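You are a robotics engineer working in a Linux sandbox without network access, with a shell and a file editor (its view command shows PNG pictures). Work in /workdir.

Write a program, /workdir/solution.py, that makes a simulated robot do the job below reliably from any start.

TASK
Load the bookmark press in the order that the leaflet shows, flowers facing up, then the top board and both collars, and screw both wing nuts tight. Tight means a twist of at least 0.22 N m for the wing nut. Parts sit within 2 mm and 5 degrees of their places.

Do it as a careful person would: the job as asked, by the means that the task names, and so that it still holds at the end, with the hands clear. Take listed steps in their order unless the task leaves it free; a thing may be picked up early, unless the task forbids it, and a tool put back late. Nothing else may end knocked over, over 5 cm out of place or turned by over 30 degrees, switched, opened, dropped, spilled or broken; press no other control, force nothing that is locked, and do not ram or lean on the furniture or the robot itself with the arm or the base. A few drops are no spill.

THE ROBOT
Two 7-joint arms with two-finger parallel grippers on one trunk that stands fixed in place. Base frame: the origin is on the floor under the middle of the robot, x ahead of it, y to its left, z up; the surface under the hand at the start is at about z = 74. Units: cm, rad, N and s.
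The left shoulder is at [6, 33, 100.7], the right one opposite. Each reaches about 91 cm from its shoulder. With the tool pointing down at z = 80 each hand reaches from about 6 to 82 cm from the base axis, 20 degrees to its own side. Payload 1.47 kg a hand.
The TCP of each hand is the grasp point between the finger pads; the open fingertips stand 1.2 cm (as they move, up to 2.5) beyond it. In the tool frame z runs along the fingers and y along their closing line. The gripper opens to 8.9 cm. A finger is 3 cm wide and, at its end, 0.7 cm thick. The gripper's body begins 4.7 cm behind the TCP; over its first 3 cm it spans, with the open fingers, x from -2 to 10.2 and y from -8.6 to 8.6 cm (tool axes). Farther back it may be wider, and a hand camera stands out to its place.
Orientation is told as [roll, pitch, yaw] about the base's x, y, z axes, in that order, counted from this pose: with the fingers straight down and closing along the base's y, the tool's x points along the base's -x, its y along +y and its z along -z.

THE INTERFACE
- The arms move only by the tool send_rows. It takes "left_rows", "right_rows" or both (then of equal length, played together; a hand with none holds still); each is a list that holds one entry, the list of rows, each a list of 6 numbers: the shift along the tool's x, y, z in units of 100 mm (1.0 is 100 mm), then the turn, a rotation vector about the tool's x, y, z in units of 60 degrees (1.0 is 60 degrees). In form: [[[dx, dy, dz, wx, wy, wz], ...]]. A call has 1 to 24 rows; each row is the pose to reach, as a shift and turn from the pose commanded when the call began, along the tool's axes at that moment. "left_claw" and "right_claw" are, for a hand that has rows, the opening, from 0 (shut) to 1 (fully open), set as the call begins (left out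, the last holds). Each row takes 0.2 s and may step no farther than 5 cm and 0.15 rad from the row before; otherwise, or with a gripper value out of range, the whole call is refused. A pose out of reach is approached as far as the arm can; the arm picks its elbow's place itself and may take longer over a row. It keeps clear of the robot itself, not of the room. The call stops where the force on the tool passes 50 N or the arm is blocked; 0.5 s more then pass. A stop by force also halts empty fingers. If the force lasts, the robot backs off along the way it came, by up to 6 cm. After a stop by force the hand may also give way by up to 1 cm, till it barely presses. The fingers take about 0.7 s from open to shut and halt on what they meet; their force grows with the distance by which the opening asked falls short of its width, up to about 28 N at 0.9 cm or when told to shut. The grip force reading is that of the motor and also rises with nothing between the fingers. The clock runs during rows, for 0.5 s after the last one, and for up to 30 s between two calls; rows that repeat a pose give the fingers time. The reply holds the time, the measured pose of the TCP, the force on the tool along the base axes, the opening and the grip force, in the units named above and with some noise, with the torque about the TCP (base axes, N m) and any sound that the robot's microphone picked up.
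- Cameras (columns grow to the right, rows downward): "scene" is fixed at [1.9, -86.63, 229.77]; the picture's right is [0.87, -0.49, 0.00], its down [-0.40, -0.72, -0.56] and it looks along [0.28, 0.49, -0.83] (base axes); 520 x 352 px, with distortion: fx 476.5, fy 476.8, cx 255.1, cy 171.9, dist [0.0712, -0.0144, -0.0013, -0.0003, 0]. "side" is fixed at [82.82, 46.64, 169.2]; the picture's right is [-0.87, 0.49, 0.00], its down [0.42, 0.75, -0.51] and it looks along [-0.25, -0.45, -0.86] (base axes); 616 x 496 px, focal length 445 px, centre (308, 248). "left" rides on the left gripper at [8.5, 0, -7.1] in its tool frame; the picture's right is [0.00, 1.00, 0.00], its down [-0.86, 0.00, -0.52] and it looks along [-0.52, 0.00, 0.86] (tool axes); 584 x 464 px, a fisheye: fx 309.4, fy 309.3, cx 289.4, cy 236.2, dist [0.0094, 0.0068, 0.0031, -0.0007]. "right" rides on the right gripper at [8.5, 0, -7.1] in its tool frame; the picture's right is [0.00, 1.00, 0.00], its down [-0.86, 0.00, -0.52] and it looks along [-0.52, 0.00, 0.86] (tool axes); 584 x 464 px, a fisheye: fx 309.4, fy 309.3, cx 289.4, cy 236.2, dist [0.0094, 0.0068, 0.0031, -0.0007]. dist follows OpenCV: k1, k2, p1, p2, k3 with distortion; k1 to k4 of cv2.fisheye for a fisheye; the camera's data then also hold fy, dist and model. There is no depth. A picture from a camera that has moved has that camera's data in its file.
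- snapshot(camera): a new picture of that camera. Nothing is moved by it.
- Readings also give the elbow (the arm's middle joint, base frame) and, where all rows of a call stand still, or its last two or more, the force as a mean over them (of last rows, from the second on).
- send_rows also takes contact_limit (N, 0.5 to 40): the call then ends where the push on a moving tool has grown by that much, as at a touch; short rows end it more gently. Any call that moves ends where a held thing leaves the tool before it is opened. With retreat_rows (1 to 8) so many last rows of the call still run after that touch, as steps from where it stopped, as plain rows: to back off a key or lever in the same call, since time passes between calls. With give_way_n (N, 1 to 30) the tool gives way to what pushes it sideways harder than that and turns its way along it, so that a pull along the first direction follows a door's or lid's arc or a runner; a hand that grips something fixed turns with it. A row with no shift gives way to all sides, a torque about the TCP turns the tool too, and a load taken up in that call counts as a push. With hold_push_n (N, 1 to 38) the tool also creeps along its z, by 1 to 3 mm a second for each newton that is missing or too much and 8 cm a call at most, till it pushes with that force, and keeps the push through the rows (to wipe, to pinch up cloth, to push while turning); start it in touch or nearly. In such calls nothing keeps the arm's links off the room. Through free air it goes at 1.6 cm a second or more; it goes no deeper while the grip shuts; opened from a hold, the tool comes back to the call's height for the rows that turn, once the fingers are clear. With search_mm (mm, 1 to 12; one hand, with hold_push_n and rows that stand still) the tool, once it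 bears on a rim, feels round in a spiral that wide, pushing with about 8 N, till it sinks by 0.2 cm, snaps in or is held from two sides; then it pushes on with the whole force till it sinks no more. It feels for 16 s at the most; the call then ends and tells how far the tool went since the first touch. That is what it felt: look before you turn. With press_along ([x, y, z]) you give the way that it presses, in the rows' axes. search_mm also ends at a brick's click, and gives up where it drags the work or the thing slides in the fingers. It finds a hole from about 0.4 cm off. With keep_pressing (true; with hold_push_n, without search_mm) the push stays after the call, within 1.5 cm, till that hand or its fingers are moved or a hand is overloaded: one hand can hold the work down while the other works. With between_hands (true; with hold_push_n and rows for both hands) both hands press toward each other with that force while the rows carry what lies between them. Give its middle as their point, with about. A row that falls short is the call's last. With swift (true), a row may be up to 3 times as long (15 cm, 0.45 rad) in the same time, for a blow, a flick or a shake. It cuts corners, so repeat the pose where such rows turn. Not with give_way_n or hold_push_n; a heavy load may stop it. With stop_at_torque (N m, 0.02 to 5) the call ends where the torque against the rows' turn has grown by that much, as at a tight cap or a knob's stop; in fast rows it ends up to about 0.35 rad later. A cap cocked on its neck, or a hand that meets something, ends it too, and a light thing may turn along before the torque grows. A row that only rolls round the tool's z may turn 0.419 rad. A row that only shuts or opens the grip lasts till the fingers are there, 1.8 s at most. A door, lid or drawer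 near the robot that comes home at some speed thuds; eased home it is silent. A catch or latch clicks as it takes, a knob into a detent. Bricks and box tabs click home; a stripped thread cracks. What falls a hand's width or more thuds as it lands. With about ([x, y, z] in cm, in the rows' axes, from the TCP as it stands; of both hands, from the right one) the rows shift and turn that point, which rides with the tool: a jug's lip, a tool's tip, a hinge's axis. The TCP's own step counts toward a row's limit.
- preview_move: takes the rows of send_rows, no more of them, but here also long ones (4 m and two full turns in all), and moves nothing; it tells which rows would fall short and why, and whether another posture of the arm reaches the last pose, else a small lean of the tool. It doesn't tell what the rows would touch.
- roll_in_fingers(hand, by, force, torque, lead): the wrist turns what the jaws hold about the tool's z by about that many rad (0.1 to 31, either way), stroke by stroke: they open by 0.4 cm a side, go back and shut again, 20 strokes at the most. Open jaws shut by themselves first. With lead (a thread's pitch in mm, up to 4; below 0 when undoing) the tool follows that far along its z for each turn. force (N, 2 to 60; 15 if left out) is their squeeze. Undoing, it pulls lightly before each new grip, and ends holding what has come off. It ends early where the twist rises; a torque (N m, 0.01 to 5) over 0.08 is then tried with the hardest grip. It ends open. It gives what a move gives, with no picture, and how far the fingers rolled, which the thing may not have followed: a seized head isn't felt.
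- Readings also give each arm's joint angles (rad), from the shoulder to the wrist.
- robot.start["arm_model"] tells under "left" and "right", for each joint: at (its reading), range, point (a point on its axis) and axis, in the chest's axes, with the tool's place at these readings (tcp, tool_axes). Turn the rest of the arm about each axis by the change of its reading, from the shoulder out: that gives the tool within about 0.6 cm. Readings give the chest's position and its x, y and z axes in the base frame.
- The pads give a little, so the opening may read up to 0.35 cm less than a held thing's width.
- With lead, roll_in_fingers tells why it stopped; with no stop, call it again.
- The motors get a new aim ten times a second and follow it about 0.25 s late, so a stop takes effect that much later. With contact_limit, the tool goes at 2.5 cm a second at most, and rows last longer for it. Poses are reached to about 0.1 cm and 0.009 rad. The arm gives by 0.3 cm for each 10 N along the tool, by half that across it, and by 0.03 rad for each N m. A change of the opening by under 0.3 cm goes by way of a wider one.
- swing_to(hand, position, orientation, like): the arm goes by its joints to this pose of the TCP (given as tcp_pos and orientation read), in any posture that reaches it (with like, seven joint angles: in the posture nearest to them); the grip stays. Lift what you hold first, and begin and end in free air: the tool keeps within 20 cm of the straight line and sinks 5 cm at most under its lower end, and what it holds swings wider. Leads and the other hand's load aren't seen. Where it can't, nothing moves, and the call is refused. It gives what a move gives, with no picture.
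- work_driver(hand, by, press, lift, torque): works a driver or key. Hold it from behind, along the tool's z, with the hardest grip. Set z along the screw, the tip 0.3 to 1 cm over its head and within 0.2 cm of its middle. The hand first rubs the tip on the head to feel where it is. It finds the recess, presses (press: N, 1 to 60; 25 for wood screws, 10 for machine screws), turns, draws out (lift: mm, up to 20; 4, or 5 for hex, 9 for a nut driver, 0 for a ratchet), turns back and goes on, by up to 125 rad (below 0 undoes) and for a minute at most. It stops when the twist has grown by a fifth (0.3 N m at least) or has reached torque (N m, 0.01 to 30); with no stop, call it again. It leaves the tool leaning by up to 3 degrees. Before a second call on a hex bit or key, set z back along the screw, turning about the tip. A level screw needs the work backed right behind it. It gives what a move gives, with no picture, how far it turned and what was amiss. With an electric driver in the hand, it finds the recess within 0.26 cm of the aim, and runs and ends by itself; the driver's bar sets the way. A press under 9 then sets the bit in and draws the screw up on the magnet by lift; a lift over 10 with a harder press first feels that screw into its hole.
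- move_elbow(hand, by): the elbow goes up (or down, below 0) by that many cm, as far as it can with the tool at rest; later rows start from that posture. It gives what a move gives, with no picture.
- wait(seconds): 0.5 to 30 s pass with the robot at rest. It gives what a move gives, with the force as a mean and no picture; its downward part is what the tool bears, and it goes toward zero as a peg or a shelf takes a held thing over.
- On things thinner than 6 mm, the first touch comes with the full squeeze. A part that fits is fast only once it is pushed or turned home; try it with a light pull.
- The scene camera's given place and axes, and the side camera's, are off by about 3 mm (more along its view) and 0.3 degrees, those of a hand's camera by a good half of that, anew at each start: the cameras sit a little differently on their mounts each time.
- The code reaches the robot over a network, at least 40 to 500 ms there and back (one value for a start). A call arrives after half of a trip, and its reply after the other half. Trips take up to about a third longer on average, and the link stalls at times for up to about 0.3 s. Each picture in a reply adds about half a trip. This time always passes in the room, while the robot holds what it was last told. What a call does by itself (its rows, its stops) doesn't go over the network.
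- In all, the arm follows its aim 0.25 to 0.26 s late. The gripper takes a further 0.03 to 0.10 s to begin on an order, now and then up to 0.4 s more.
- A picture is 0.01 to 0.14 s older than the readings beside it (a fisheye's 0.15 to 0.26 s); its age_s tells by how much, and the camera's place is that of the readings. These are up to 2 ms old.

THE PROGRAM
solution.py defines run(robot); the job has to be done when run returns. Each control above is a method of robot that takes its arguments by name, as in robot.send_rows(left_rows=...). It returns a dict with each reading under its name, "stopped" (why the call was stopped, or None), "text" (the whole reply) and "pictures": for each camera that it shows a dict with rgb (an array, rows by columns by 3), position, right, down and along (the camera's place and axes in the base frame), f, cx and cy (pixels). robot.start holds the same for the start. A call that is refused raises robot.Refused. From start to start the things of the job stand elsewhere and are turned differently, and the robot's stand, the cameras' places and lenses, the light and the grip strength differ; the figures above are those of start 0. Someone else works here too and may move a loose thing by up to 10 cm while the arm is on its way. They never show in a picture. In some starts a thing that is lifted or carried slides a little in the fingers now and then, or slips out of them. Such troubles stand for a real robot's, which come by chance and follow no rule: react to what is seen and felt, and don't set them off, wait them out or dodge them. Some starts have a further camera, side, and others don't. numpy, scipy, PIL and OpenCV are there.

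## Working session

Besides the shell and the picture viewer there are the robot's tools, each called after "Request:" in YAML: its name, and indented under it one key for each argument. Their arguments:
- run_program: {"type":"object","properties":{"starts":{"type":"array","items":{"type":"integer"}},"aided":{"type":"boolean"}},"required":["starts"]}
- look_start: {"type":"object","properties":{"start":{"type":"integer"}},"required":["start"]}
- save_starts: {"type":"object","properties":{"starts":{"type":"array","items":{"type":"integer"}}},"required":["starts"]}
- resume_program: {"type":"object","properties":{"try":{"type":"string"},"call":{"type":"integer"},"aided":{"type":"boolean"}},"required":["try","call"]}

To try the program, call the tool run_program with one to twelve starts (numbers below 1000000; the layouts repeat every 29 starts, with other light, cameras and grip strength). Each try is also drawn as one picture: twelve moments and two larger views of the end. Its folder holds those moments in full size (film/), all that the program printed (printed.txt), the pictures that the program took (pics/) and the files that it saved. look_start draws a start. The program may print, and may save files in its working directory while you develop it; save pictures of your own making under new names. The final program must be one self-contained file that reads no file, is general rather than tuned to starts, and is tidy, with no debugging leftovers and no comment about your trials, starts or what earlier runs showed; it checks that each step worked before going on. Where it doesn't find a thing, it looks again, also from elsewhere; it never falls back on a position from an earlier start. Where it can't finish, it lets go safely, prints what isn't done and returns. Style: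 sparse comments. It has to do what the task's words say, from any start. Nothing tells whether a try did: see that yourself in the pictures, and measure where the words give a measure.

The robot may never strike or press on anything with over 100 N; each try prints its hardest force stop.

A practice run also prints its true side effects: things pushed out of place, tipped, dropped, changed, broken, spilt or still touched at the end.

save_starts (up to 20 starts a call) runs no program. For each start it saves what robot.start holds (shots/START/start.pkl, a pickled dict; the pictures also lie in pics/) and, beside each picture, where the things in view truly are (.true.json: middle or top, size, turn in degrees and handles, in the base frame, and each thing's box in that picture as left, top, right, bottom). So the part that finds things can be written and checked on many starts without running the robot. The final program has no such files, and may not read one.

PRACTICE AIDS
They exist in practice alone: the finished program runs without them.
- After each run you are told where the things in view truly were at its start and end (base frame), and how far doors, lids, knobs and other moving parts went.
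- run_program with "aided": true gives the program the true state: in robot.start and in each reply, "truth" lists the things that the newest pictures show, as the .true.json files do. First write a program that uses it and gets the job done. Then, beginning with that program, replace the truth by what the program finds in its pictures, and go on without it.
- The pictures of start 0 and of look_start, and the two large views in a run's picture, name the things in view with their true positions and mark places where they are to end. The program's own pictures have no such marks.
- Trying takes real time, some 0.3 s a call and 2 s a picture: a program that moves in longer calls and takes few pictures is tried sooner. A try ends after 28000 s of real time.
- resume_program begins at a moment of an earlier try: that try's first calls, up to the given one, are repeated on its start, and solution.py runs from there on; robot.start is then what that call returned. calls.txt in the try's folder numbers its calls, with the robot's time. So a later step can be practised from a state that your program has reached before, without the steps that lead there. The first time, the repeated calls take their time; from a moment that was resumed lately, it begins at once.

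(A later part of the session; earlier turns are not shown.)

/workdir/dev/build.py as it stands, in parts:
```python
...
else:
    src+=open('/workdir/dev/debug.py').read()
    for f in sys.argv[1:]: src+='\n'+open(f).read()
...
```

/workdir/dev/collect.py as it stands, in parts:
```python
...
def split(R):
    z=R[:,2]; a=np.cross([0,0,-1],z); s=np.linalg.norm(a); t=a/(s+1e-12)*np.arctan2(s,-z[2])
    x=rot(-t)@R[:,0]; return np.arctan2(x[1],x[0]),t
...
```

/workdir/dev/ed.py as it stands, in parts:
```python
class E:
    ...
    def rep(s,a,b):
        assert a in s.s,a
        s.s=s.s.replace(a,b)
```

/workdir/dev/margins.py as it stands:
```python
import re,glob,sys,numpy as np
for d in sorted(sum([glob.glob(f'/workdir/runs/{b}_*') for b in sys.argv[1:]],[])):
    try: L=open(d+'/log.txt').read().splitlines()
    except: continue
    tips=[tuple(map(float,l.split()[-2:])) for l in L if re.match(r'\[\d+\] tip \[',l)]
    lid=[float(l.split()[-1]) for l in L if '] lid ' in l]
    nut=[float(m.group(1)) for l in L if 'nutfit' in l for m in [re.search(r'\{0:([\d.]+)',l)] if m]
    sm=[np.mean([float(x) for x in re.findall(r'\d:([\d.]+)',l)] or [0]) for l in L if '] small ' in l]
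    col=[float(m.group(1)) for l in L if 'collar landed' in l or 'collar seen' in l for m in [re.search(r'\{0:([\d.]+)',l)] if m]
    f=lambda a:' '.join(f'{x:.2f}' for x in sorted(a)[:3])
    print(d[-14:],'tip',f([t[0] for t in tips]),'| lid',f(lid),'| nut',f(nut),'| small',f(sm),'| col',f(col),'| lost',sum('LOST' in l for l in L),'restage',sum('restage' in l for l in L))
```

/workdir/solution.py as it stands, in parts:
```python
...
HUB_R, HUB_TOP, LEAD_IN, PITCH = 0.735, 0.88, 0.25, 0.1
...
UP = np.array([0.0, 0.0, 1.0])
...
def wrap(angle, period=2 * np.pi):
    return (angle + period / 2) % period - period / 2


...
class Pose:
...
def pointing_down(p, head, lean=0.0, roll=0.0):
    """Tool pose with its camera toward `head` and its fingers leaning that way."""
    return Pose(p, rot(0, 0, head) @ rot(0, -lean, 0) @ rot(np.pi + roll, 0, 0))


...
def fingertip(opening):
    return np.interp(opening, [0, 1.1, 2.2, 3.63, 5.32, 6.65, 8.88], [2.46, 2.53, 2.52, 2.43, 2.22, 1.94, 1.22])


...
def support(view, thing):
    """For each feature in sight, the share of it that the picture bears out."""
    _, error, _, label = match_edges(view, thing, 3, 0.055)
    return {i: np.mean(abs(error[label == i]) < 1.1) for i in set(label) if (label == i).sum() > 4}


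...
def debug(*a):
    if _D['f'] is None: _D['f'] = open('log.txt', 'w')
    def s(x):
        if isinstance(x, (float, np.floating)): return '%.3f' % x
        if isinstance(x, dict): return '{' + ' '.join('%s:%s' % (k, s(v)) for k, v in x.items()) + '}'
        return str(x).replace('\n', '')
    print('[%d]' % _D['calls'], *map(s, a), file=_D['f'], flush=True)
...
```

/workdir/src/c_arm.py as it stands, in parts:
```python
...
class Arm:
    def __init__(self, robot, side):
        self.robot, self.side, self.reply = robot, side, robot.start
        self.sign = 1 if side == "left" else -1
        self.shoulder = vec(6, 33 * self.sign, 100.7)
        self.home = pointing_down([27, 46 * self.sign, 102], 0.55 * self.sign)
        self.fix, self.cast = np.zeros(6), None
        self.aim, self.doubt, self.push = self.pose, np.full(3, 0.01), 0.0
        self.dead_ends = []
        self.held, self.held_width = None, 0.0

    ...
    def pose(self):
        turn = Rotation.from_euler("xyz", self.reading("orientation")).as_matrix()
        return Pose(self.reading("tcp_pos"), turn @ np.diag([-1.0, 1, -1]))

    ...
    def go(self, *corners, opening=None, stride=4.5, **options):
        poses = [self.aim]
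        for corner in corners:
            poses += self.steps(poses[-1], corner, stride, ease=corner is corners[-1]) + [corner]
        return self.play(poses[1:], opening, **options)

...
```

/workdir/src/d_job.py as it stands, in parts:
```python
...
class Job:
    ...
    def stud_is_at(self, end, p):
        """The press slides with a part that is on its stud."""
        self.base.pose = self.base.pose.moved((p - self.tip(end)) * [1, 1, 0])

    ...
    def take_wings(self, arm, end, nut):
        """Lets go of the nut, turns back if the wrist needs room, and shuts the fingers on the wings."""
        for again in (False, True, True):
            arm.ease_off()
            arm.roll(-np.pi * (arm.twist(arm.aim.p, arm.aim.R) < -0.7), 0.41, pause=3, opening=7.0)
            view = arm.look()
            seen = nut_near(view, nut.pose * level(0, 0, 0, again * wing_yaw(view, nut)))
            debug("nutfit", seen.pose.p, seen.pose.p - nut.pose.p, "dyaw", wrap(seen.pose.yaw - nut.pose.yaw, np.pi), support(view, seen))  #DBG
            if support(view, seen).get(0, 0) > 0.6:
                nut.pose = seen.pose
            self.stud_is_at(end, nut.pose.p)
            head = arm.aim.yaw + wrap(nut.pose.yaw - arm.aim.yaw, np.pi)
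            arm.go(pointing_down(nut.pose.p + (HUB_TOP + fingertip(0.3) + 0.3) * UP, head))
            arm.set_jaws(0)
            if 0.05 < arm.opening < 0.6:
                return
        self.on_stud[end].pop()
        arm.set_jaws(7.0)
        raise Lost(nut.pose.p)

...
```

Request:
run_program:
  starts: [10075,10026,10045,10001,10049,10006,10070,10044,10074,10080,10052,10078]

```text
start 10075: the program ran to its end; ended at 1069 s after 568 calls; force stops 0; side effects: none; picture: runs/037_start10075/film.png
truly, at the start (base frame, cm): press base middle [53.4, -1.4, 77.6], turned 96.0 degrees; felt pad middle [60.1, 26.4, 75.4], turned -102.0 degrees; pink blotter middle [50.9, -32.4, 75.3], turned -110.0 degrees; corrugated card middle [44.1, 30.0, 75.4], turned -102.0 degrees; white blotter middle [52.1, 28.2, 75.3], turned -102.0 degrees; corrugated card middle [58.6, -35.2, 75.4], turned -110.0 degrees; blue blotter middle [43.2, -29.6, 75.3], turned -110.0 degrees; felt pad middle [66.3, -38.0, 75.4], turned -110.0 degrees; top board middle [84.5, 31.1, 74.6], turned 124.0 degrees; brass collar middle [84.5, -31.0, 74.5], turned 29.0 degrees; brass collar middle [71.0, -19.0, 74.5], turned 69.0 degrees; wing nut middle [62.9, -3.4, 75.0], turned -20.0 degrees; wing nut middle [43.9, 1.7, 75.0], turned 135.0 degrees; layer rest middle [56.1, 27.3, 74.6], turned -102.0 degrees
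truly, at the end (base frame, cm): press base middle [54.1, -2.2, 77.6], turned 91.0 degrees; felt pad middle [54.2, -2.2, 78.0], turned 90.0 degrees; pink blotter middle [54.2, -2.2, 76.2], turned -89.0 degrees; corrugated card middle [54.2, -2.2, 77.3], turned 91.0 degrees; white blotter middle [54.2, -2.2, 76.9], turned 91.0 degrees; corrugated card middle [54.2, -2.3, 76.6], turned -89.0 degrees; blue blotter middle [54.3, -2.2, 77.6], turned -89.0 degrees; felt pad middle [54.1, -2.2, 75.8], turned -89.0 degrees; top board middle [54.3, -2.1, 78.9], turned -89.0 degrees; brass collar middle [54.1, 6.6, 80.0], turned 58.0 degrees; brass collar middle [54.3, -11.0, 80.0], turned 73.0 degrees; wing nut middle [54.2, -11.0, 81.5], turned 34.0 degrees; wing nut middle [54.0, 6.6, 81.5], turned -135.0 degrees; layer rest middle [54.8, -33.8, 74.6], turned -110.0 degrees; layer rest middle [56.1, 27.3, 74.6], turned -102.0 degrees

start 10026: the program ran to its end; ended at 1059 s after 540 calls; force stops 0; side effects: none; picture: runs/037_start10026/film.png
truly, at the start (base frame, cm): press base middle [52.5, 10.2, 77.6], turned -4.0 degrees; felt pad middle [65.0, 32.4, 75.4], turned -96.0 degrees; pink blotter middle [48.1, -27.2, 75.3], turned -93.0 degrees; corrugated card middle [48.7, 34.1, 75.4], turned -96.0 degrees; white blotter middle [56.9, 33.2, 75.3], turned -96.0 degrees; corrugated card middle [56.3, -27.6, 75.4], turned -93.0 degrees; blue blotter middle [39.9, -26.8, 75.3], turned -93.0 degrees; felt pad middle [64.5, -28.0, 75.4], turned -93.0 degrees; top board middle [80.3, 38.1, 75.5], turned 173.0 degrees; brass collar middle [69.6, -3.2, 74.5], turned 141.0 degrees; brass collar middle [46.2, -9.0, 74.5], turned -100.0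 degrees; wing nut middle [36.1, 9.7, 75.0], turned 151.0 degrees; wing nut middle [43.5, 2.0, 75.0], turned 22.0 degrees; layer rest middle [52.2, -27.4, 74.6], turned -93.0 degrees; layer rest middle [60.9, 32.8, 74.6], turned -96.0 degrees
truly, at the end (base frame, cm): press base middle [50.4, 9.4, 77.6], turned -6.0 degrees; felt pad middle [50.2, 9.4, 78.0], turned 173.0 degrees; pink blotter middle [50.2, 9.5, 76.2], turned 174.0 degrees; corrugated card middle [50.3, 9.4, 77.3], turned 174.0 degrees; white blotter middle [50.3, 9.4, 76.9], turned 174.0 degrees; corrugated card middle [50.3, 9.4, 76.6], turned 174.0 degrees; blue blotter middle [50.2, 9.4, 77.6], turned 173.0 degrees; felt pad middle [50.3, 9.4, 75.8], turned 174.0 degrees; top board middle [50.2, 9.4, 78.9], turned 174.0 degrees; brass collar middle [59.0, 8.4, 80.0], turned 147.0 degrees; brass collar middle [41.6, 10.3, 80.0], turned -88.0 degrees; wing nut middle [59.1, 8.4, 81.5], turned 164.0 degrees; wing nut middle [41.6, 10.3, 81.5], turned 53.0 degrees; layer rest middle [52.2, -27.4, 74.6], turned -93.0 degrees

start 10045: the program ran to its end; ended at 1089 s after 559 calls; force stops 0; side effects: none; picture: runs/037_start10045/film.png
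truly, at the start (base frame, cm): press base middle [48.3, -18.9, 77.6], turned -8.0 degrees; felt pad middle [72.2, 21.9, 75.4], turned -89.0 degrees; pink blotter middle [58.5, -39.5, 75.3], turned -75.0 degrees; corrugated card middle [55.8, 21.6, 75.4], turned -89.0 degrees; white blotter middle [64.0, 21.7, 75.3], turned -89.0 degrees; corrugated card middle [66.4, -37.4, 75.4], turned -75.0 degrees; blue blotter middle [50.6, -41.5, 75.3], turned -75.0 degrees; felt pad middle [74.4, -35.3, 75.4], turned -75.0 degrees; top board middle [82.1, 30.2, 75.6], turned -94.0 degrees; brass collar middle [53.1, 7.8, 74.5], turned -74.0 degrees; brass collar middle [64.0, -12.8, 74.5], turned 33.0 degrees; wing nut middle [62.6, -7.5, 75.0], turned 121.0 degrees; wing nut middle [75.1, -5.8, 75.0], turned -163.0 degrees; layer rest middle [62.5, -38.4, 74.6], turned -75.0 degrees
truly, at the end (base frame, cm): press base middle [51.2, -21.1, 77.6], turned -14.0 degrees; felt pad middle [51.1, -21.1, 78.0], turned -14.0 degrees; pink blotter middle [51.2, -21.1, 76.2], turned -15.0 degrees; corrugated card middle [51.2, -21.1, 77.3], turned -14.0 degrees; white blotter middle [51.1, -21.1, 76.9], turned -14.0 degrees; corrugated card middle [51.2, -21.0, 76.6], turned -14.0 degrees; blue blotter middle [51.2, -21.1, 77.6], turned -14.0 degrees; felt pad middle [51.3, -21.1, 75.8], turned -15.0 degrees; top board middle [51.2, -21.1, 78.9], turned -14.0 degrees; brass collar middle [42.6, -18.9, 80.0], turned -108.0 degrees; brass collar middle [59.7, -23.1, 80.0], turned -17.0 degrees; wing nut middle [42.6, -18.9, 81.5], turned -147.0 degrees; wing nut middle [59.7, -23.2, 81.5], turned -155.0 degrees

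start 10001: the program ran to its end; ended at 965 s after 515 calls; force stops 0; side effects: none; picture: runs/037_start10001/film.png
truly, at the start (base frame, cm): press base middle [58.6, -1.6, 77.6], turned -95.0 degrees; felt pad middle [61.8, 22.5, 75.4], turned -107.0 degrees; pink blotter middle [56.7, -34.1, 75.3], turned -98.0 degrees; corrugated card middle [46.1, 27.4, 75.4], turned -107.0 degrees; white blotter middle [54.0, 25.0, 75.3], turned -107.0 degrees; corrugated card middle [64.8, -35.2, 75.4], turned -98.0 degrees; blue blotter middle [48.6, -32.9, 75.3], turned -98.0 degrees; felt pad middle [73.0, -36.4, 75.4], turned -98.0 degrees; top board middle [69.6, 20.1, 75.8], turned -107.0 degrees; brass collar middle [41.8, 2.0, 74.5], turned 112.0 degrees; brass collar middle [65.5, -19.0, 74.5], turned 12.0 degrees; wing nut middle [71.2, -8.4, 75.0], turned 33.0 degrees; wing nut middle [44.2, -6.4, 75.0], turned 96.0 degrees; layer rest middle [60.8, -34.7, 74.6], turned -98.0 degrees; layer rest middle [57.9, 23.7, 74.6], turned -107.0 degrees
truly, at the end (base frame, cm): press base middle [58.4, -3.2, 77.6], turned -96.0 degrees; felt pad middle [58.4, -3.2, 78.0], turned 84.0 degrees; pink blotter middle [58.4, -3.2, 76.2], turned -96.0 degrees; corrugated card middle [58.4, -3.3, 77.3], turned 84.0 degrees; white blotter middle [58.4, -3.2, 76.9], turned 84.0 degrees; corrugated card middle [58.3, -3.2, 76.6], turned -96.0 degrees; blue blotter middle [58.5, -3.3, 77.6], turned -96.0 degrees; felt pad middle [58.4, -3.2, 75.8], turned -96.0 degrees; top board middle [58.4, -3.2, 78.9], turned 84.0 degrees; brass collar middle [59.4, 5.5, 80.0], turned 130.0 degrees; brass collar middle [57.5, -11.9, 80.0], turned 19.0 degrees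; wing nut middle [59.3, 5.6, 81.5], turned 20.0 degrees; wing nut middle [57.5, -11.9, 81.5], turned 32.0 degrees; layer rest middle [60.8, -34.7, 74.6], turned -98.0 degrees

start 10049: the program ran to its end; ended at 1014 s after 542 calls; force stops 0; side effects: none; picture: runs/037_start10049/film.png
truly, at the start (base frame, cm): press base middle [38.3, -4.0, 77.6], turned -177.0 degrees; felt pad middle [61.3, 23.3, 75.4], turned -105.0 degrees; pink blotter middle [52.2, -33.9, 75.3], turned -91.0 degrees; corrugated card middle [45.4, 27.5, 75.4], turned -105.0 degrees; white blotter middle [53.4, 25.4, 75.3], turned -105.0 degrees; corrugated card middle [60.4, -34.0, 75.4], turned -91.0 degrees; blue blotter middle [44.0, -33.7, 75.3], turned -91.0 degrees; felt pad middle [68.6, -34.2, 75.4], turned -91.0 degrees; top board middle [69.2, 21.2, 75.8], turned -105.0 degrees; brass collar middle [55.8, -2.7, 74.5], turned -76.0 degrees; brass collar middle [70.9, -16.2, 74.5], turned -137.0 degrees; wing nut middle [48.9, 7.2, 75.0], turned 60.0 degrees; wing nut middle [63.0, -8.1, 75.0], turned 124.0 degrees; layer rest middle [56.3, -33.9, 74.6], turned -91.0 degrees; layer rest middle [57.3, 24.3, 74.6], turned -105.0 degrees; leaflet middle [89.8, -3.5, 87.3], turned -89.0 degrees
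truly, at the end (base frame, cm): press base middle [39.1, -3.4, 77.6], turned -179.0 degrees; felt pad middle [39.1, -3.4, 78.0], turned -179.0 degrees; pink blotter middle [39.1, -3.3, 76.2], turned -179.0 degrees; corrugated card middle [39.1, -3.3, 77.3], turned -180.0 degrees; white blotter middle [39.1, -3.4, 76.9], turned -179.0 degrees; corrugated card middle [39.1, -3.3, 76.6], turned -179.0 degrees; blue blotter middle [39.1, -3.3, 77.6], turned -179.0 degrees; felt pad middle [39.2, -3.3, 75.8], turned 1.0 degrees; top board middle [39.0, -3.4, 78.9], turned -180.0 degrees; brass collar middle [30.3, -3.5, 80.0], turned -107.0 degrees; brass collar middle [47.9, -3.2, 80.0], turned -126.0 degrees; wing nut middle [47.9, -3.2, 81.5], turned 54.0 degrees; wing nut middle [30.3, -3.5, 81.5], turned -122.0 degrees; layer rest middle [56.3, -33.9, 74.6], turned -91.0 degrees

start 10006: the program ran to its end; ended at 954 s after 530 calls; force stops 0; side effects: none; picture: runs/037_start10006/film.png
truly, at the start (base frame, cm): press base middle [62.5, 11.7, 77.6], turned 9.0 degrees; felt pad middle [58.8, 36.0, 75.4], turned -82.0 degrees; pink blotter middle [51.0, -22.0, 75.3], turned -91.0 degrees; corrugated card middle [42.6, 33.7, 75.4], turned -82.0 degrees; white blotter middle [50.7, 34.9, 75.3], turned -82.0 degrees; corrugated card middle [59.2, -22.1, 75.4], turned -91.0 degrees; blue blotter middle [42.8, -21.9, 75.3], turned -91.0 degrees; felt pad middle [67.4, -22.2, 75.4], turned -91.0 degrees; top board middle [70.3, 43.9, 75.8], turned 61.0 degrees; brass collar middle [39.8, -5.0, 74.5], turned -176.0 degrees; brass collar middle [43.6, 7.7, 74.5], turned -95.0 degrees; wing nut middle [39.3, 4.2, 75.0], turned 97.0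 degrees; wing nut middle [63.2, -0.8, 75.0], turned -119.0 degrees; layer rest middle [55.1, -22.0, 74.6], turned -91.0 degrees; layer rest middle [54.8, 35.4, 74.6], turned -82.0 degrees
truly, at the end (base frame, cm): press base middle [62.6, 10.9, 77.6], turned -3.0 degrees; felt pad middle [62.8, 11.0, 78.0], turned -2.0 degrees; pink blotter middle [62.8, 10.9, 76.2], turned 177.0 degrees; corrugated card middle [62.5, 10.9, 76.6], turned -2.0 degrees; white blotter middle [62.7, 10.9, 76.9], turned -2.0 degrees; corrugated card middle [62.6, 10.9, 77.3], turned 178.0 degrees; blue blotter middle [62.6, 10.9, 77.6], turned 177.0 degrees; felt pad middle [62.6, 11.0, 75.8], turned 178.0 degrees; top board middle [62.6, 10.9, 78.9], turned -2.0 degrees; brass collar middle [53.9, 11.3, 80.0], turned -165.0 degrees; brass collar middle [71.5, 10.6, 80.0], turned -94.0 degrees; wing nut middle [71.4, 10.5, 81.5], turned 179.0 degrees; wing nut middle [53.8, 11.3, 81.5], turned -10.0 degrees; layer rest middle [54.8, 35.4, 74.6], turned -82.0 degrees

start 10070: the program ran to its end; ended at 1188 s after 580 calls; force stops 0; side effects: none; picture: runs/037_start10070/film.png
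truly, at the start (base frame, cm): press base middle [57.7, 8.8, 77.6], turned 155.0 degrees; felt pad middle [69.5, 36.2, 75.4], turned -96.0 degrees; pink blotter middle [58.6, -18.6, 75.3], turned -113.0 degrees; corrugated card middle [53.2, 37.9, 75.4], turned -96.0 degrees; white blotter middle [61.3, 37.0, 75.3], turned -96.0 degrees; corrugated card middle [66.2, -21.8, 75.4], turned -113.0 degrees; blue blotter middle [51.0, -15.5, 75.3], turned -113.0 degrees; felt pad middle [73.8, -24.9, 75.4], turned -113.0 degrees; top board middle [83.4, 25.9, 75.3], turned 92.0 degrees; brass collar middle [60.1, 21.8, 74.5], turned 66.0 degrees; brass collar middle [81.0, 3.3, 74.5], turned -56.0 degrees; wing nut middle [53.0, 21.6, 75.0], turned 148.0 degrees; wing nut middle [74.7, 13.5, 75.0], turned -11.0 degrees; layer rest middle [62.4, -20.2, 74.6], turned -113.0 degrees
truly, at the end (base frame, cm): press base middle [57.9, 8.7, 77.6], turned 151.0 degrees; felt pad middle [58.1, 8.6, 78.0], turned 151.0 degrees; pink blotter middle [57.9, 8.7, 76.2], turned 151.0 degrees; corrugated card middle [58.0, 8.6, 77.3], turned 151.0 degrees; white blotter middle [58.0, 8.7, 76.9], turned 151.0 degrees; corrugated card middle [57.9, 8.8, 76.6], turned 151.0 degrees; blue blotter middle [58.1, 8.6, 77.6], turned -29.0 degrees; felt pad middle [58.0, 8.7, 75.8], turned 151.0 degrees; top board middle [58.1, 8.7, 78.9], turned -29.0 degrees; brass collar middle [50.2, 12.9, 80.0], turned 51.0 degrees; brass collar middle [65.7, 4.4, 80.0], turned -57.0 degrees; wing nut middle [65.7, 4.4, 81.5], turned 172.0 degrees; wing nut middle [50.2, 12.9, 81.5], turned -15.0 degrees

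start 10044: the program ran to its end; ended at 1116 s after 541 calls; force stops 0; side effects: none; picture: runs/037_start10044/film.png
truly, at the start (base frame, cm): press base middle [55.2, 10.4, 77.6], turned -173.0 degrees; felt pad middle [60.4, 33.4, 75.4], turned -90.0 degrees; pink blotter middle [50.7, -24.0, 75.3], turned -85.0 degrees; corrugated card middle [44.0, 33.4, 75.4], turned -90.0 degrees; white blotter middle [52.2, 33.4, 75.3], turned -90.0 degrees; corrugated card middle [58.8, -23.3, 75.4], turned -85.0 degrees; blue blotter middle [42.5, -24.8, 75.3], turned -85.0 degrees; felt pad middle [67.0, -22.5, 75.4], turned -85.0 degrees; top board middle [79.7, 39.4, 74.6], turned 133.0 degrees; brass collar middle [43.7, -5.6, 74.5], turned 5.0 degrees; brass collar middle [34.8, 6.1, 74.5], turned 121.0 degrees; wing nut middle [52.4, 18.7, 75.0], turned -4.0 degrees; wing nut middle [59.4, -7.3, 75.0], turned 176.0 degrees; layer rest middle [56.3, 33.4, 74.6], turned -90.0 degrees; layer rest middle [54.8, -23.6, 74.6], turned -85.0 degrees
truly, at the end (base frame, cm): press base middle [52.1, 8.3, 77.6], turned -180.0 degrees; felt pad middle [52.0, 8.3, 78.0], turned -180.0 degrees; pink blotter middle [52.1, 8.2, 76.2], turned 180.0 degrees; corrugated card middle [52.0, 8.2, 77.3], turned 180.0 degrees; white blotter middle [52.0, 8.3, 76.9], turned 180.0 degrees; corrugated card middle [52.0, 8.3, 76.6], turned 180.0 degrees; blue blotter middle [52.0, 8.3, 77.6], turned 180.0 degrees; felt pad middle [52.0, 8.3, 75.8], turned 180.0 degrees; top board middle [52.0, 8.2, 78.9], turned 0.0 degrees; brass collar middle [43.3, 8.3, 80.0], turned 14.0 degrees; brass collar middle [60.9, 8.2, 80.0], turned 130.0 degrees; wing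 nut middle [60.9, 8.3, 81.5], turned -29.0 degrees; wing nut middle [43.3, 8.3, 81.5], turned 143.0 degrees; layer rest middle [56.3, 33.4, 74.6], turned -90.0 degrees

start 10074: the program ran to its end; ended at 1020 s after 564 calls; force stops 0; side effects: none; picture: runs/037_start10074/film.png
truly, at the start (base frame, cm): press base middle [48.3, -18.9, 77.6], turned -8.0 degrees; felt pad middle [72.2, 21.9, 75.4], turned -89.0 degrees; pink blotter middle [58.5, -39.5, 75.3], turned -75.0 degrees; corrugated card middle [55.8, 21.6, 75.4], turned -89.0 degrees; white blotter middle [64.0, 21.7, 75.3], turned -89.0 degrees; corrugated card middle [66.4, -37.4, 75.4], turned -75.0 degrees; blue blotter middle [50.6, -41.5, 75.3], turned -75.0 degrees; felt pad middle [74.4, -35.3, 75.4], turned -75.0 degrees; top board middle [82.1, 30.2, 75.6], turned -94.0 degrees; brass collar middle [53.1, 7.8, 74.5], turned -74.0 degrees; brass collar middle [64.0, -12.8, 74.5], turned 33.0 degrees; wing nut middle [62.6, -7.5, 75.0], turned 121.0 degrees; wing nut middle [75.1, -5.8, 75.0], turned -163.0 degrees; layer rest middle [68.1, 21.8, 74.6], turned -89.0 degrees; layer rest middle [62.5, -38.4, 74.6], turned -75.0 degrees
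truly, at the end (base frame, cm): press base middle [50.1, -21.7, 77.6], turned -18.0 degrees; felt pad middle [50.1, -21.7, 78.0], turned -18.0 degrees; pink blotter middle [50.1, -21.7, 76.2], turned -18.0 degrees; corrugated card middle [50.0, -21.7, 77.3], turned -18.0 degrees; white blotter middle [50.2, -21.6, 76.9], turned -17.0 degrees; corrugated card middle [50.1, -21.7, 76.6], turned -18.0 degrees; blue blotter middle [50.1, -21.6, 77.6], turned -17.0 degrees; felt pad middle [50.2, -21.7, 75.8], turned -17.0 degrees; top board middle [50.0, -21.7, 78.9], turned -17.0 degrees; brass collar middle [41.8, -19.0, 80.0], turned -111.0 degrees; brass collar middle [58.5, -24.4, 80.0], turned -22.0 degrees; wing nut middle [41.7, -19.0, 81.5], turned -149.0 degrees; wing nut middle [58.5, -24.3, 81.5], turned -168.0 degrees

start 10080: the program ran to its end; ended at 1154 s after 525 calls; force stops 0; side effects: none; picture: runs/037_start10080/film.png
truly, at the start (base frame, cm): press base middle [65.8, 6.8, 77.6], turned -43.0 degrees; felt pad middle [57.8, 30.4, 75.4], turned -100.0 degrees; pink blotter middle [57.3, -21.0, 75.3], turned -92.0 degrees; corrugated card middle [41.7, 33.3, 75.4], turned -100.0 degrees; white blotter middle [49.8, 31.8, 75.3], turned -100.0 degrees; corrugated card middle [65.5, -21.2, 75.4], turned -92.0 degrees; blue blotter middle [49.1, -20.7, 75.3], turned -92.0 degrees; felt pad middle [73.7, -21.4, 75.4], turned -92.0 degrees; top board middle [65.9, 28.9, 75.8], turned -100.0 degrees; brass collar middle [34.9, 3.0, 74.5], turned 172.0 degrees; brass collar middle [64.6, -6.2, 74.5], turned -148.0 degrees; wing nut middle [39.8, 14.9, 75.0], turned -168.0 degrees; wing nut middle [50.1, 10.1, 75.0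], turned 26.0 degrees; layer rest middle [53.8, 31.1, 74.6], turned -100.0 degrees; layer rest middle [61.4, -21.1, 74.6], turned -92.0 degrees
truly, at the end (base frame, cm): press base middle [62.2, 8.0, 77.6], turned -46.0 degrees; felt pad middle [62.1, 8.0, 75.8], turned 134.0 degrees; pink blotter middle [62.1, 8.0, 76.2], turned 134.0 degrees; corrugated card middle [62.2, 8.0, 77.3], turned 134.0 degrees; white blotter middle [62.1, 7.9, 76.9], turned 134.0 degrees; corrugated card middle [62.2, 8.0, 76.6], turned 134.0 degrees; blue blotter middle [62.1, 8.0, 77.6], turned -46.0 degrees; felt pad middle [62.1, 8.0, 78.0], turned 133.0 degrees; top board middle [62.1, 8.0, 78.9], turned 134.0 degrees; brass collar middle [68.3, 1.6, 80.0], turned -174.0 degrees; brass collar middle [56.1, 14.3, 80.0], turned -138.0 degrees; wing nut middle [68.3, 1.6, 81.5], turned 178.0 degrees; wing nut middle [56.1, 14.3, 81.5], turned -170.0 degrees; layer rest middle [53.8, 31.1, 74.6], turned -100.0 degrees

start 10052: the program ran to its end; ended at 1133 s after 536 calls; force stops 0; side effects: none; picture: runs/037_start10052/film.png
truly, at the start (base frame, cm): press base middle [50.0, -0.5, 77.6], turned 10.0 degrees; felt pad middle [61.2, 27.8, 75.4], turned -80.0 degrees; pink blotter middle [46.4, -30.7, 75.3], turned -81.0 degrees; corrugated card middle [45.0, 25.0, 75.4], turned -80.0 degrees; white blotter middle [53.1, 26.4, 75.3], turned -80.0 degrees; corrugated card middle [54.5, -29.4, 75.4], turned -81.0 degrees; blue blotter middle [38.3, -31.9, 75.3], turned -81.0 degrees; felt pad middle [62.6, -28.2, 75.4], turned -81.0 degrees; top board middle [82.0, 36.0, 74.9], turned 38.0 degrees; brass collar middle [72.1, 12.4, 74.5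], turned -137.0 degrees; brass collar middle [69.0, -3.2, 74.5], turned 36.0 degrees; wing nut middle [53.4, 11.1, 75.0], turned -23.0 degrees; wing nut middle [70.8, -13.5, 75.0], turned 122.0 degrees; layer rest middle [57.1, 27.1, 74.6], turned -80.0 degrees; layer rest middle [50.4, -30.0, 74.6], turned -81.0 degrees
truly, at the end (base frame, cm): press base middle [49.6, -2.0, 77.6], turned 7.0 degrees; felt pad middle [49.7, -2.2, 78.0], turned 7.0 degrees; pink blotter middle [49.5, -2.1, 76.2], turned 7.0 degrees; corrugated card middle [49.6, -2.0, 77.3], turned 7.0 degrees; white blotter middle [49.5, -2.1, 76.9], turned 7.0 degrees; corrugated card middle [49.5, -2.0, 76.6], turned 7.0 degrees; blue blotter middle [49.5, -2.1, 77.6], turned 7.0 degrees; felt pad middle [49.6, -2.1, 75.8], turned 7.0 degrees; top board middle [49.6, -2.1, 78.9], turned 6.0 degrees; brass collar middle [40.8, -3.1, 80.0], turned -161.0 degrees; brass collar middle [58.3, -1.0, 80.0], turned 36.0 degrees; wing nut middle [58.3, -1.0, 81.5], turned -31.0 degrees; wing nut middle [40.9, -3.0, 81.5], turned 46.0 degrees; layer rest middle [50.4, -30.0, 74.6], turned -81.0 degrees; layer rest middle [57.1, 27.1, 74.6], turned -80.0 degrees

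start 10078: the program ran to its end; ended at 939 s after 506 calls; force stops 0; side effects: none; picture: runs/037_start10078/film.png
truly, at the start (base frame, cm): press base middle [38.3, -4.0, 77.6], turned -177.0 degrees; felt pad middle [61.3, 23.3, 75.4], turned -105.0 degrees; pink blotter middle [52.2, -33.9, 75.3], turned -91.0 degrees; corrugated card middle [45.4, 27.5, 75.4], turned -105.0 degrees; white blotter middle [53.4, 25.4, 75.3], turned -105.0 degrees; corrugated card middle [60.4, -34.0, 75.4], turned -91.0 degrees; blue blotter middle [44.0, -33.7, 75.3], turned -91.0 degrees; felt pad middle [68.6, -34.2, 75.4], turned -91.0 degrees; top board middle [69.2, 21.2, 75.8], turned -105.0 degrees; brass collar middle [55.8, -2.7, 74.5], turned -76.0 degrees; brass collar middle [70.9, -16.2, 74.5], turned -137.0 degrees; wing nut middle [48.9, 7.2, 75.0], turned 60.0 degrees; wing nut middle [63.0, -8.1, 75.0], turned 124.0 degrees; layer rest middle [56.3, -33.9, 74.6], turned -91.0 degrees; layer rest middle [57.3, 24.3, 74.6], turned -105.0 degrees
truly, at the end (base frame, cm): press base middle [37.7, -4.6, 77.6], turned -180.0 degrees; felt pad middle [37.7, -4.6, 78.0], turned -180.0 degrees; pink blotter middle [37.7, -4.6, 76.2], turned 0.0 degrees; corrugated card middle [37.8, -4.6, 77.3], turned 180.0 degrees; white blotter middle [37.8, -4.6, 76.9], turned 180.0 degrees; corrugated card middle [37.6, -4.6, 76.6], turned 0.0 degrees; blue blotter middle [37.6, -4.6, 77.6], turned 0.0 degrees; felt pad middle [37.8, -4.6, 75.8], turned 0.0 degrees; top board middle [37.8, -4.7, 78.9], turned -179.0 degrees; brass collar middle [29.0, -4.5, 80.0], turned -105.0 degrees; brass collar middle [46.4, -4.5, 80.0], turned -124.0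 degrees; wing nut middle [46.5, -4.6, 81.5], turned 41.0 degrees; wing nut middle [28.9, -4.6, 81.5], turned -120.0 degrees; layer rest middle [56.3, -33.9, 74.6], turned -91.0 degrees
```

```bash
cd /workdir; python dev/margins.py 037; cat runs/037_*/printed.txt; cat > dev/drift.py <<'E'
import re,glob,sys,numpy as np
np.set_printoptions(precision=1,suppress=True)
for d in sorted(sum([glob.glob(f'/workdir/runs/{b}_*') for b in sys.argv[1:]],[])):
    out=[];cur=[]
    for l in open(d+'/log.txt'):
        if 'nutfit' in l: cur.append(np.array(re.findall(r'\[([^\]]*)\]',l)[1].split(),float)[:2])
        if 'thing base' in l or 'base after' in l: out.append('base '+str(np.array(re.findall(r'\[([^\]]*)\]',l)[1].split(),float)[:2]))
        if '] draw' in l: out.append('DRAW')
        if 'base before' in l: out.append(f'nut@{cur[0]} drift {cur[-1]-cur[0]}'); cur=[]
    print(d[-10:],*out)
E
python dev/drift.py 036 037; grep "collar seen" runs/037_*/log.txt | cut -c1-110 | awk 'NR%2==1' | head -30
```

```text
037_start10001 tip 0.25 0.27 0.28 | lid 0.62 0.63 0.85 | nut 0.68 0.78 0.82 | small 0.78 0.88 0.94 | col 0.72 0.84 0.91 | lost 0 restage 0
037_start10006 tip 0.00 0.00 0.00 | lid 0.16 0.57 0.70 | nut 0.82 0.82 0.85 | small 0.87 0.89 0.89 | col 0.94 0.94 1.00 | lost 0 restage 0
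037_start10026 tip 0.00 0.01 0.37 | lid 0.12 0.30 0.45 | nut 0.85 0.88 0.88 | small 0.79 0.79 0.81 | col 0.91 0.94 1.00 | lost 0 restage 1
037_start10044 tip 0.22 0.27 0.27 | lid 0.12 0.20 0.52 | nut 0.95 0.95 0.95 | small 0.86 0.89 0.89 | col 0.91 0.94 1.00 | lost 2 restage 1
037_start10045 tip 0.40 0.43 0.51 | lid 0.37 0.53 0.56 | nut 0.68 0.72 0.75 | small 0.77 0.77 0.79 | col 0.97 1.00 1.00 | lost 3 restage 2
037_start10049 tip 0.56 0.56 0.59 | lid 0.32 0.49 0.68 | nut 0.90 0.90 0.90 | small 0.86 0.92 0.93 | col 0.91 0.91 1.00 | lost 2 restage 0
037_start10052 tip -0.02 -0.02 0.28 | lid 0.24 0.40 0.53 | nut 0.78 0.80 0.85 | small 0.77 0.83 0.92 | col 0.81 0.91 1.00 | lost 1 restage 0
037_start10070 tip 0.25 0.27 0.29 | lid 0.44 0.52 0.81 | nut 0.93 0.93 0.93 | small 0.74 0.75 0.85 | col 0.28 0.84 1.00 | lost 1 restage 3
037_start10074 tip 0.67 0.70 0.71 | lid 0.13 0.30 0.45 | nut 0.82 0.85 0.90 | small 0.79 0.82 0.89 | col 0.88 0.91 1.00 | lost 1 restage 2
037_start10075 tip 0.06 0.07 0.10 | lid 0.21 0.22 0.40 | nut 0.88 0.88 0.90 | small 0.89 0.93 0.93 | col 0.62 0.75 0.91 | lost 0 restage 2
037_start10078 tip 0.35 0.40 0.43 | lid 0.50 0.62 0.81 | nut 0.80 0.88 0.90 | small 0.72 0.73 0.80 | col 0.91 0.94 1.00 | lost 0 restage 0
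037_start10080 tip 0.54 0.60 0.64 | lid 0.33 0.45 0.56 | nut 0.90 0.90 0.90 | small 0.88 0.93 0.96 | col 0.88 0.91 1.00 | lost 0 restage 0
start10000 base [51.   2.7] nut@[42.2  2.7] drift [-0.5  0.4] base [50.9  2.6] nut@[59.4  2.1] drift [-0.9  0.8] base [49.7  3.5]
start10002 base [54.4 18.5] nut@[45.3 18.6] drift [ 0.2 -0.9] base [54.3 18. ] nut@[63.1 18.2] drift [ 0.3 -1.5] base [55.1 17.8]
start10012 base [57.6  8.9] nut@[49.7 12.4] drift [-0.6  0.3] base [57.1  8.9] nut@[65.   5.1] drift [-0.8  0.6] base [56.2  9.5]
start10015 base [55.1 10.5] nut@[46.4  9.4] drift [-0.7  0.5] base [54.5 10.2] nut@[63.3 10.2] drift [-0.5  0.4] base [54.1 10.5]
start10021 base [43.9  1.4] nut@[35.8  4.9] drift [-0.7 -1.5] base [43.3  0.3] nut@[51.7 -2.7] drift [-0.3 -1. ] base [43.5  0.3]
start10027 base [67.7  8.4] nut@[68.3 17.2] drift [-0.5  0.8] base [67.1  9.2] nut@[66.1  0.5] drift [-1.  -0.1] base [66.1  9.1]
start10034 base [45.8  0.7] nut@[37.5 -2.2] drift [-1.3 -0.3] base [44.6  0.3] nut@[53.   2.8] drift [-0.8 -0.5] base [43.7  0. ]
start10039 base [45.5 -8.1] nut@[ 49.  -16.3] drift [ 1.1 -1.2] base [46.4 -9.4] nut@[42.5 -1.5] drift [ 1.1 -0.3] base [ 46.9 -10.1]
start10075 base [53.4 -1.4]
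start10091 base [61.4  3.3] nut@[58.3 11.4] drift [ 0.1 -0.3] base [61.3  2.9] nut@[64.3 -5.6] drift [ 0.4 -1. ] base [62.   1.8]
start10093 base [62.5 11.8] nut@[53.8 10.4] drift [ 0.  -0.7] base [62.9 11.4] nut@[71.1 13. ] drift [ 0.1 -0.1] base [62.5 11.9]
6_start509 base [43.9  1.3] nut@[35.8  4.8] drift [-0.6 -1. ] base [43.3  0.5] nut@[51.3 -3.1] drift [-1.  -1.1] base [42.8  0.3]
start10001 base [58.7 -1.6] nut@[ 57.7 -10.4] drift [ 0.2 -1.1] base [58.7 -2.6] nut@[59.4  6.1] drift [-0.  -0.6] base [58.4 -3.2]
start10006 base [62.5 11.7] nut@[53.9 10.4] drift [-0.1 -0.7] base [62.8 11.3] nut@[71.1 12.6] drift [ 0.2 -2.3] base [62.6 10.9]
start10026 base [52.4 10.2] nut@[43.5 10.7] drift [-0.8 -0.9] base [51.5  9.7] nut@[60.3  9.6] drift [-1.2 -1.2] base [50.3  9.3]
start10044 base [55.1 10.4] nut@[46.1  9. ] drift [-1.3 -2.1] base [53.4  9.1] nut@[61.9 10.9] drift [-1.1 -2.8] base [51.9  8.2]
start10045 base [ 48.4 -18.9] nut@[ 39.6 -17.6] drift [ 0.9 -1. ] base [ 49.4 -19.6] nut@[ 58.2 -20.8] drift [ 1.6 -2.5] base [ 51.2 -21. ]
start10049 base [38.3 -3.9] nut@[29.6 -4.4] drift [-0.2  0.5] base [38.3 -3.8] nut@[47.3 -3.6] drift [0.6 0.3] base [39.1 -3.4]
start10052 base [50.  -0.6] nut@[41.4 -2.1] drift [ 0.5 -1.6] base [50.8 -1.5] nut@[58.8  0.4] drift [-0.5 -1.5] base [49.6 -2.1]
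start10070 base [57.7  8.8] nut@[49.8 12.5] drift [-0.1 -0. ] base [57.6  8.6] nut@[65.5  4.7] drift [ 0.2 -0.2] base [58.1  8.7]
start10074 base [ 48.3 -19. ] nut@[ 39.5 -18. ] drift [ 0.5 -2.1] base [ 48.8 -20.5] nut@[ 57.6 -21.2] drift [ 1.  -3.2] base [ 50.1 -21.8]
start10075 base [53.4 -1.4] nut@[ 54.3 -10.2] drift [ 0.8 -0.4] base [53.9 -1.7] nut@[52.8  7. ] drift [ 1.3 -0.5] base [54.2 -2.2]
start10078 base [38.3 -4. ] nut@[29.4 -4.5] drift [ 0.1 -0.3] base [38.4 -4.2] nut@[47.2 -3.9] drift [-0.6 -0.7] base [37.7 -4.7]
start10080 base [65.8  6.9] DRAW nut@[55.6 14.2] drift [-0.4 -0.1] base [61.8  8.2] nut@[68.4  2.3] drift [-0.2 -0.6] base [62.1  8. ]
runs/037_start10001/log.txt:[189] collar seen 8.515 [ 0.078 -0.041 -0.002] {0:0.906 1:0.429}
runs/037_start10001/log.txt:[209] collar seen 8.381 [ 0.035 -0.011 -0.   ] {0:0.844 1:0.571}
runs/037_start10006/log.txt:[219] collar seen 8.388 [ 0.03  -0.069 -0.001] {0:0.938 1:0.429}
runs/037_start10006/log.txt:[237] collar seen 8.583 [ 0.085 -0.05  -0.002] {0:0.938 1:0.286}
runs/037_start10026/log.txt:[188] collar seen 8.501 [-0.026  0.019 -0.002] {0:0.938 1:0.786}
runs/037_start10026/log.txt:[208] collar seen 8.485 [ 0.047 -0.001 -0.001] {0:0.906 1:0.357}
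runs/037_start10044/log.txt:[217] collar seen 8.201 [ 0.066  0.019 -0.002] {0:0.906 1:0.571}
runs/037_start10044/log.txt:[236] collar seen 8.150 [-0.008 -0.006 -0.002] {0:0.938 1:0.429}
runs/037_start10045/log.txt:[230] collar seen 8.618 [ 0.014  0.046 -0.001] {0:1.000 1:0.571}
runs/037_start10045/log.txt:[249] collar seen 8.394 [ 0.049  0.029 -0.001] {0:0.969 1:0.357}
runs/037_start10049/log.txt:[227] collar seen 8.478 [ 0.084 -0.051 -0.001] {0:0.906 1:0.357}
runs/037_start10049/log.txt:[247] collar seen 8.606 [ 0.047  0.025 -0.002] {0:0.906 1:0.571}
runs/037_start10052/log.txt:[198] collar seen 8.407 [-0.002 -0.005 -0.001] {0:0.906 1:0.500}
runs/037_start10052/log.txt:[217] collar seen 8.559 [ 0.098 -0.018 -0.001] {0:0.812 1:0.500}
runs/037_start10070/log.txt:[236] collar seen 8.727 [ 0.015  0.03  -0.002] {0:0.844 1:0.571}
runs/037_start10070/log.txt:[268] collar seen 8.362 [ 0.031 -0.024 -0.002] {0:1.000 1:0.643}
runs/037_start10070/log.txt:[268] collar seen 8.362 [ 0.031 -0.024 -0.002] {0:1.000 1:0.643}
runs/037_start10074/log.txt:[227] collar seen 1.010 [ 0.077 -0.024 -0.   ] {0:1.000 1:1.000}
runs/037_start10074/log.txt:[246] collar seen 0.961 [ 0.     0.044 -0.001] {0:1.000 1:0.857}
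runs/037_start10075/log.txt:[221] collar seen 0.244 [0.03  0.042 0.002] {0:0.625 1:1.000}
runs/037_start10075/log.txt:[257] collar seen 0.267 [ 0.025 -0.011  0.003] {0:1.000 1:0.929}
runs/037_start10078/log.txt:[188] collar seen 1.190 [ 0.056 -0.064  0.   ] {0:1.000 1:0.857}
runs/037_start10078/log.txt:[207] collar seen 1.074 [ 0.028 -0.03  -0.001] {0:1.000 1:0.857}
runs/037_start10080/log.txt:[208] collar seen 0.910 [ 0.047 -0.035 -0.001] {0:1.000 1:0.929}
runs/037_start10080/log.txt:[228] collar seen 1.042 [ 0.013 -0.033 -0.001] {0:1.000 1:0.929}
```

```bash
cd /workdir && awk '/nut sunk/{f++} f==1' runs/037_start10044/log.txt | head -50 | cut -c1-165
```

```text
[251] nut sunk [ 0.031  0.049 -0.275]
[252]  mv l 2 [46.25  9.32 83.68] err [-0.08 -0.02 -0.01] op 1.49 F [-0.2  0.  -2.5] Tz -0.02 sag 0.11 J7 -1.45  
[253]  mv l 11 [46.34  9.3  83.75] err [ 0.02 -0.04  0.07] op 6.99 F [ 0.3  0.1 -0.3] Tz 0.03 sag 0.04 J7 1.61 {left_claw:0.790} 
[254] nutfit [46.096  9.032 81.002] [-0.194 -0.319  0.002] dyaw 0.012 {0:1.000 1:1.000 2:1.000 3:0.571}
[255]  mv l 7 [46.16  9.   84.73] err [ 0.06 -0.03  0.07] op 6.99 F [-0.4  0.1  0.2] Tz 0.00 sag 0.04 J7 1.60  
[256]  mv l 4 [46.14  9.   84.71] err [ 0.01 -0.02 -0.  ] op 0.36 F [-0.6  0.2  0.2] Tz -0.01 sag 0.04 J7 1.61 {left_claw:0.000} 
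[257]  mv l 23 [46.16  9.07 84.64] err [ 0.07  0.03 -0.07] op 0.36 F [ 0.3 -0.1  3.4] Tz 0.05 sag 0.09 J7 -1.48 {hold_push_n:1.500 stop_at_torque:0.080} 
[257] STROKE z 80.952 by hand 81.277 None
[258]  mv l 2 [46.1   9.09 84.74] err [-0.06  0.02  0.1 ] op 0.36 F [-0.9  0.3  0.8] Tz -0.02 sag 0.10 J7 -1.48  
[259]  mv l 11 [46.18  9.06 84.78] err [ 0.04 -0.02  0.05] op 7.00 F [ 0.  -0.3  0.7] Tz 0.01 sag 0.03 J7 1.60 {left_claw:0.790} 
[260] nutfit [45.938  8.775 80.953] [-0.158 -0.257  0.001] dyaw 0.014 {0:1.000 1:1.000 2:0.500 3:1.000}
[261]  mv l 2 [45.92  8.74 84.65] err [-0.02 -0.03  0.04] op 7.00 F [ 0.1  0.  -0.3] Tz 0.02 sag 0.04 J7 1.62  
[262]  mv l 4 [45.94  8.83 84.66] err [0.01 0.07 0.03] op 0.37 F [-0.8  0.4  0.2] Tz -0.02 sag 0.04 J7 1.62 {left_claw:0.000} 
[263]  mv l 23 [45.9   8.82 84.61] err [ 0.    0.03 -0.02] op 0.37 F [1.2 0.  1.3] Tz 0.00 sag 0.09 J7 -1.46 {hold_push_n:1.500 stop_at_torque:0.080} 
[263] STROKE z 80.903 by hand 81.246 None
[264]  mv l 2 [45.9   8.82 84.61] err [0. 0. 0.] op 0.37 F [0.  0.6 0.9] Tz -0.02 sag 0.09 J7 -1.46  
[265]  mv l 11 [45.91  8.83 84.54] err [ 0.01  0.01 -0.07] op 7.02 F [ 0.6 -0.4  0.3] Tz 0.03 sag 0.03 J7 1.62 {left_claw:0.790} 
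[266] nutfit [45.788  8.58  80.904] [-0.15  -0.195  0.001] dyaw -0.008 {0:1.000 1:1.000 2:0.500 3:1.000}
[267]  mv l 2 [45.77  8.63 84.55] err [-0.02  0.05 -0.01] op 7.02 F [-0.5 -0.4  0.4] Tz -0.01 sag 0.03 J7 1.62  
[268]  mv l 4 [45.77  8.62 84.53] err [-0.01  0.02 -0.03] op 0.37 F [ 0.1 -0.3  0.8] Tz -0.03 sag 0.03 J7 1.62 {left_claw:0.000} 
[269]  mv l 23 [45.78  8.64 84.48] err [ 0.03  0.02 -0.08] op 0.37 F [0.4 1.3 3.1] Tz 0.00 sag 0.09 J7 -1.46 {hold_push_n:1.500 stop_at_torque:0.080} 
[269] STROKE z 80.854 by hand 81.116 None
[270]  mv l 2 [45.75  8.68 84.56] err [-0.03  0.04  0.08] op 0.37 F [ 0.5 -1.3 -0.6] Tz 0.00 sag 0.09 J7 -1.47  
[271]  mv l 11 [45.83  8.6  84.67] err [ 0.06 -0.06  0.12] op 6.95 F [-0.4  0.2 -0.1] Tz 0.05 sag 0.02 J7 1.61 {left_claw:0.790} 
[272] nutfit [45.608  8.356 80.856] [-0.18  -0.223  0.001] dyaw -0.004 {0:1.000 1:1.000 2:0.714 3:1.000}
[273]  mv l 2 [45.59  8.38 84.55] err [-0.02  0.02  0.04] op 6.95 F [ 0.1  0.2 -0.3] Tz 0.02 sag 0.02 J7 1.62  
[274]  mv l 4 [45.63  8.36 84.55] err [ 0.03 -0.    0.02] op 0.35 F [1.1 0.9 1.3] Tz -0.01 sag 0.02 J7 1.63 {left_claw:0.000} 
[275]  mv l 23 [45.66  8.4  84.5 ] err [ 0.09  0.01 -0.03] op 0.35 F [-0.4  0.6  3.1] Tz 0.05 sag 0.10 J7 -1.46 {hold_push_n:1.500 stop_at_torque:0.080} 
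[275] STROKE z 80.806 by hand 81.138 None
[276]  mv l 2 [45.66  8.4  84.5 ] err [0. 0. 0.] op 0.35 F [-0.1  0.9  1. ] Tz -0.02 sag 0.10 J7 -1.46  
[277]  mv l 11 [45.69  8.36 84.55] err [ 0.03 -0.04  0.05] op 6.95 F [ 0.1  0.5 -0.3] Tz -0.01 sag 0.03 J7 1.62 {left_claw:0.790} 
[278] nutfit [45.533  8.235 80.807] [-0.075 -0.122  0.001] dyaw -0.007 {0:1.000 1:1.000 2:0.429 3:0.929}
[279]  mv l 2 [45.58  8.26 84.46] err [ 0.05  0.03 -0.01] op 6.95 F [-0.6 -0.9  0.2] Tz -0.04 sag 0.03 J7 1.62  
[280]  mv l 4 [45.57  8.27 84.45] err [ 0.02  0.03 -0.01] op 0.34 F [0.  0.8 0.3] Tz -0.02 sag 0.03 J7 1.62 {left_claw:0.000} 
[281]  mv l 23 [45.59  8.22 84.39] err [ 0.07 -0.05 -0.07] op 0.34 F [0.3 1.2 2.4] Tz 0.02 sag 0.09 J7 -1.48 {hold_push_n:1.500 stop_at_torque:0.080} 
[281] STROKE z 80.757 by hand 81.028 None
[282]  mv l 2 [45.59  8.22 84.39] err [0. 0. 0.] op 0.34 F [0.7 0.9 0.6] Tz -0.02 sag 0.09 J7 -1.47  
[283]  mv l 11 [45.59  8.24 84.43] err [0.   0.02 0.04] op 6.97 F [0.5 0.3 0.5] Tz 0.00 sag 0.03 J7 1.61 {left_claw:0.790} 
[284] nutfit [45.477  8.022 80.758] [-0.056 -0.213  0.001] dyaw 0.007 {0:1.000 1:1.000 2:0.214 3:1.000}
[285]  mv l 2 [45.46  7.97 84.45] err [-0.02 -0.05  0.03] op 6.97 F [ 0.  -0.1 -0.4] Tz 0.02 sag 0.03 J7 1.62  
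[286]  mv l 4 [45.47  7.98 84.45] err [-0.   -0.02  0.02] op 0.35 F [-0.1 -0.5 -0.5] Tz 0.00 sag 0.03 J7 1.62 {left_claw:0.000} 
[287]  mv l 23 [45.52  8.07 84.37] err [ 0.08  0.05 -0.06] op 0.35 F [0.4 1.  3. ] Tz 0.02 sag 0.09 J7 -1.46 {hold_push_n:1.500 stop_at_torque:0.080} 
[287] STROKE z 80.708 by hand 81.008 None
[288]  mv l 2 [45.53  8.06 84.5 ] err [ 0.01 -0.01  0.13] op 0.35 F [-0.9 -1.7  0.8] Tz -0.06 sag 0.09 J7 -1.47  
[289]  mv l 11 [45.58  8.06 84.42] err [ 0.06 -0.01 -0.06] op 7.02 F [0.3 0.3 0. ] Tz 0.01 sag 0.03 J7 1.62 {left_claw:0.790} 
[290] nutfit [45.326  7.701 80.708] [-0.151 -0.32   0.001] dyaw -0.036 {0:1.000 1:1.000 2:0.071 3:0.786}
[291]  mv l 2 [45.33  7.75 84.3 ] err [ 0.    0.05 -0.07] op 7.02 F [-0.2 -0.1  0. ] Tz 0.00 sag 0.04 J7 1.60  
[292]  mv l 4 [45.34  7.75 84.31] err [ 0.01  0.03 -0.03] op 0.37 F [ 0.5  0.  -0.9] Tz -0.01 sag 0.04 J7 1.59 {left_claw:0.000} 
[293]  mv l 23 [45.42  7.75 84.26] err [ 0.13  0.01 -0.08] op 0.37 F [2.7 0.5 2.9] Tz 0.02 sag 0.08 J7 -1.49 {hold_push_n:1.500 stop_at_torque:0.080} 
[293] STROKE z 80.658 by hand 80.896 None
```

```bash
cd /workdir && python dev/build.py final && cp solution.py dev/final_v10.py && python - <<'E'
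import sys; sys.path.insert(0,'/workdir/dev')
from ed import E
with E('src/d_job.py') as e:
    e.rep('''            if support(view, seen).get(0, 0) > 0.6:
                nut.pose = seen.pose
            self.stud_is_at(end, nut.pose.p)
            head = arm.aim.yaw + wrap(nut.pose.yaw - arm.aim.yaw, np.pi)
            arm.go(pointing_down(nut.pose.p + (HUB_TOP + fingertip(0.3) + 0.3) * UP, head))
''','''            if support(view, seen).get(0, 0) > 0.6:
                # A hand that turns off the nut's middle walks the press along; the trim makes up for that.
                arm.trim = np.clip(arm.trim - 0.2 * (seen.pose.p - nut.pose.p) @ arm.aim.R, -0.2, 0.2)
                debug("trim", arm.trim)  #DBG
                nut.pose = seen.pose
            self.stud_is_at(end, nut.pose.p)
            head = arm.aim.yaw + wrap(nut.pose.yaw - arm.aim.yaw, np.pi)
            arm.go(pointing_down(nut.pose.p + (HUB_TOP + fingertip(0.3) + 0.3) * UP, head) * Pose(arm.trim))
''')
with E('src/c_arm.py') as e:
    e.rep("self.fix, self.cast = np.zeros(6), None","self.fix, self.cast, self.trim = np.zeros(6), None, np.zeros(3)")
E
python dev/build.py
```

```text
1942 lines
2037 lines
```

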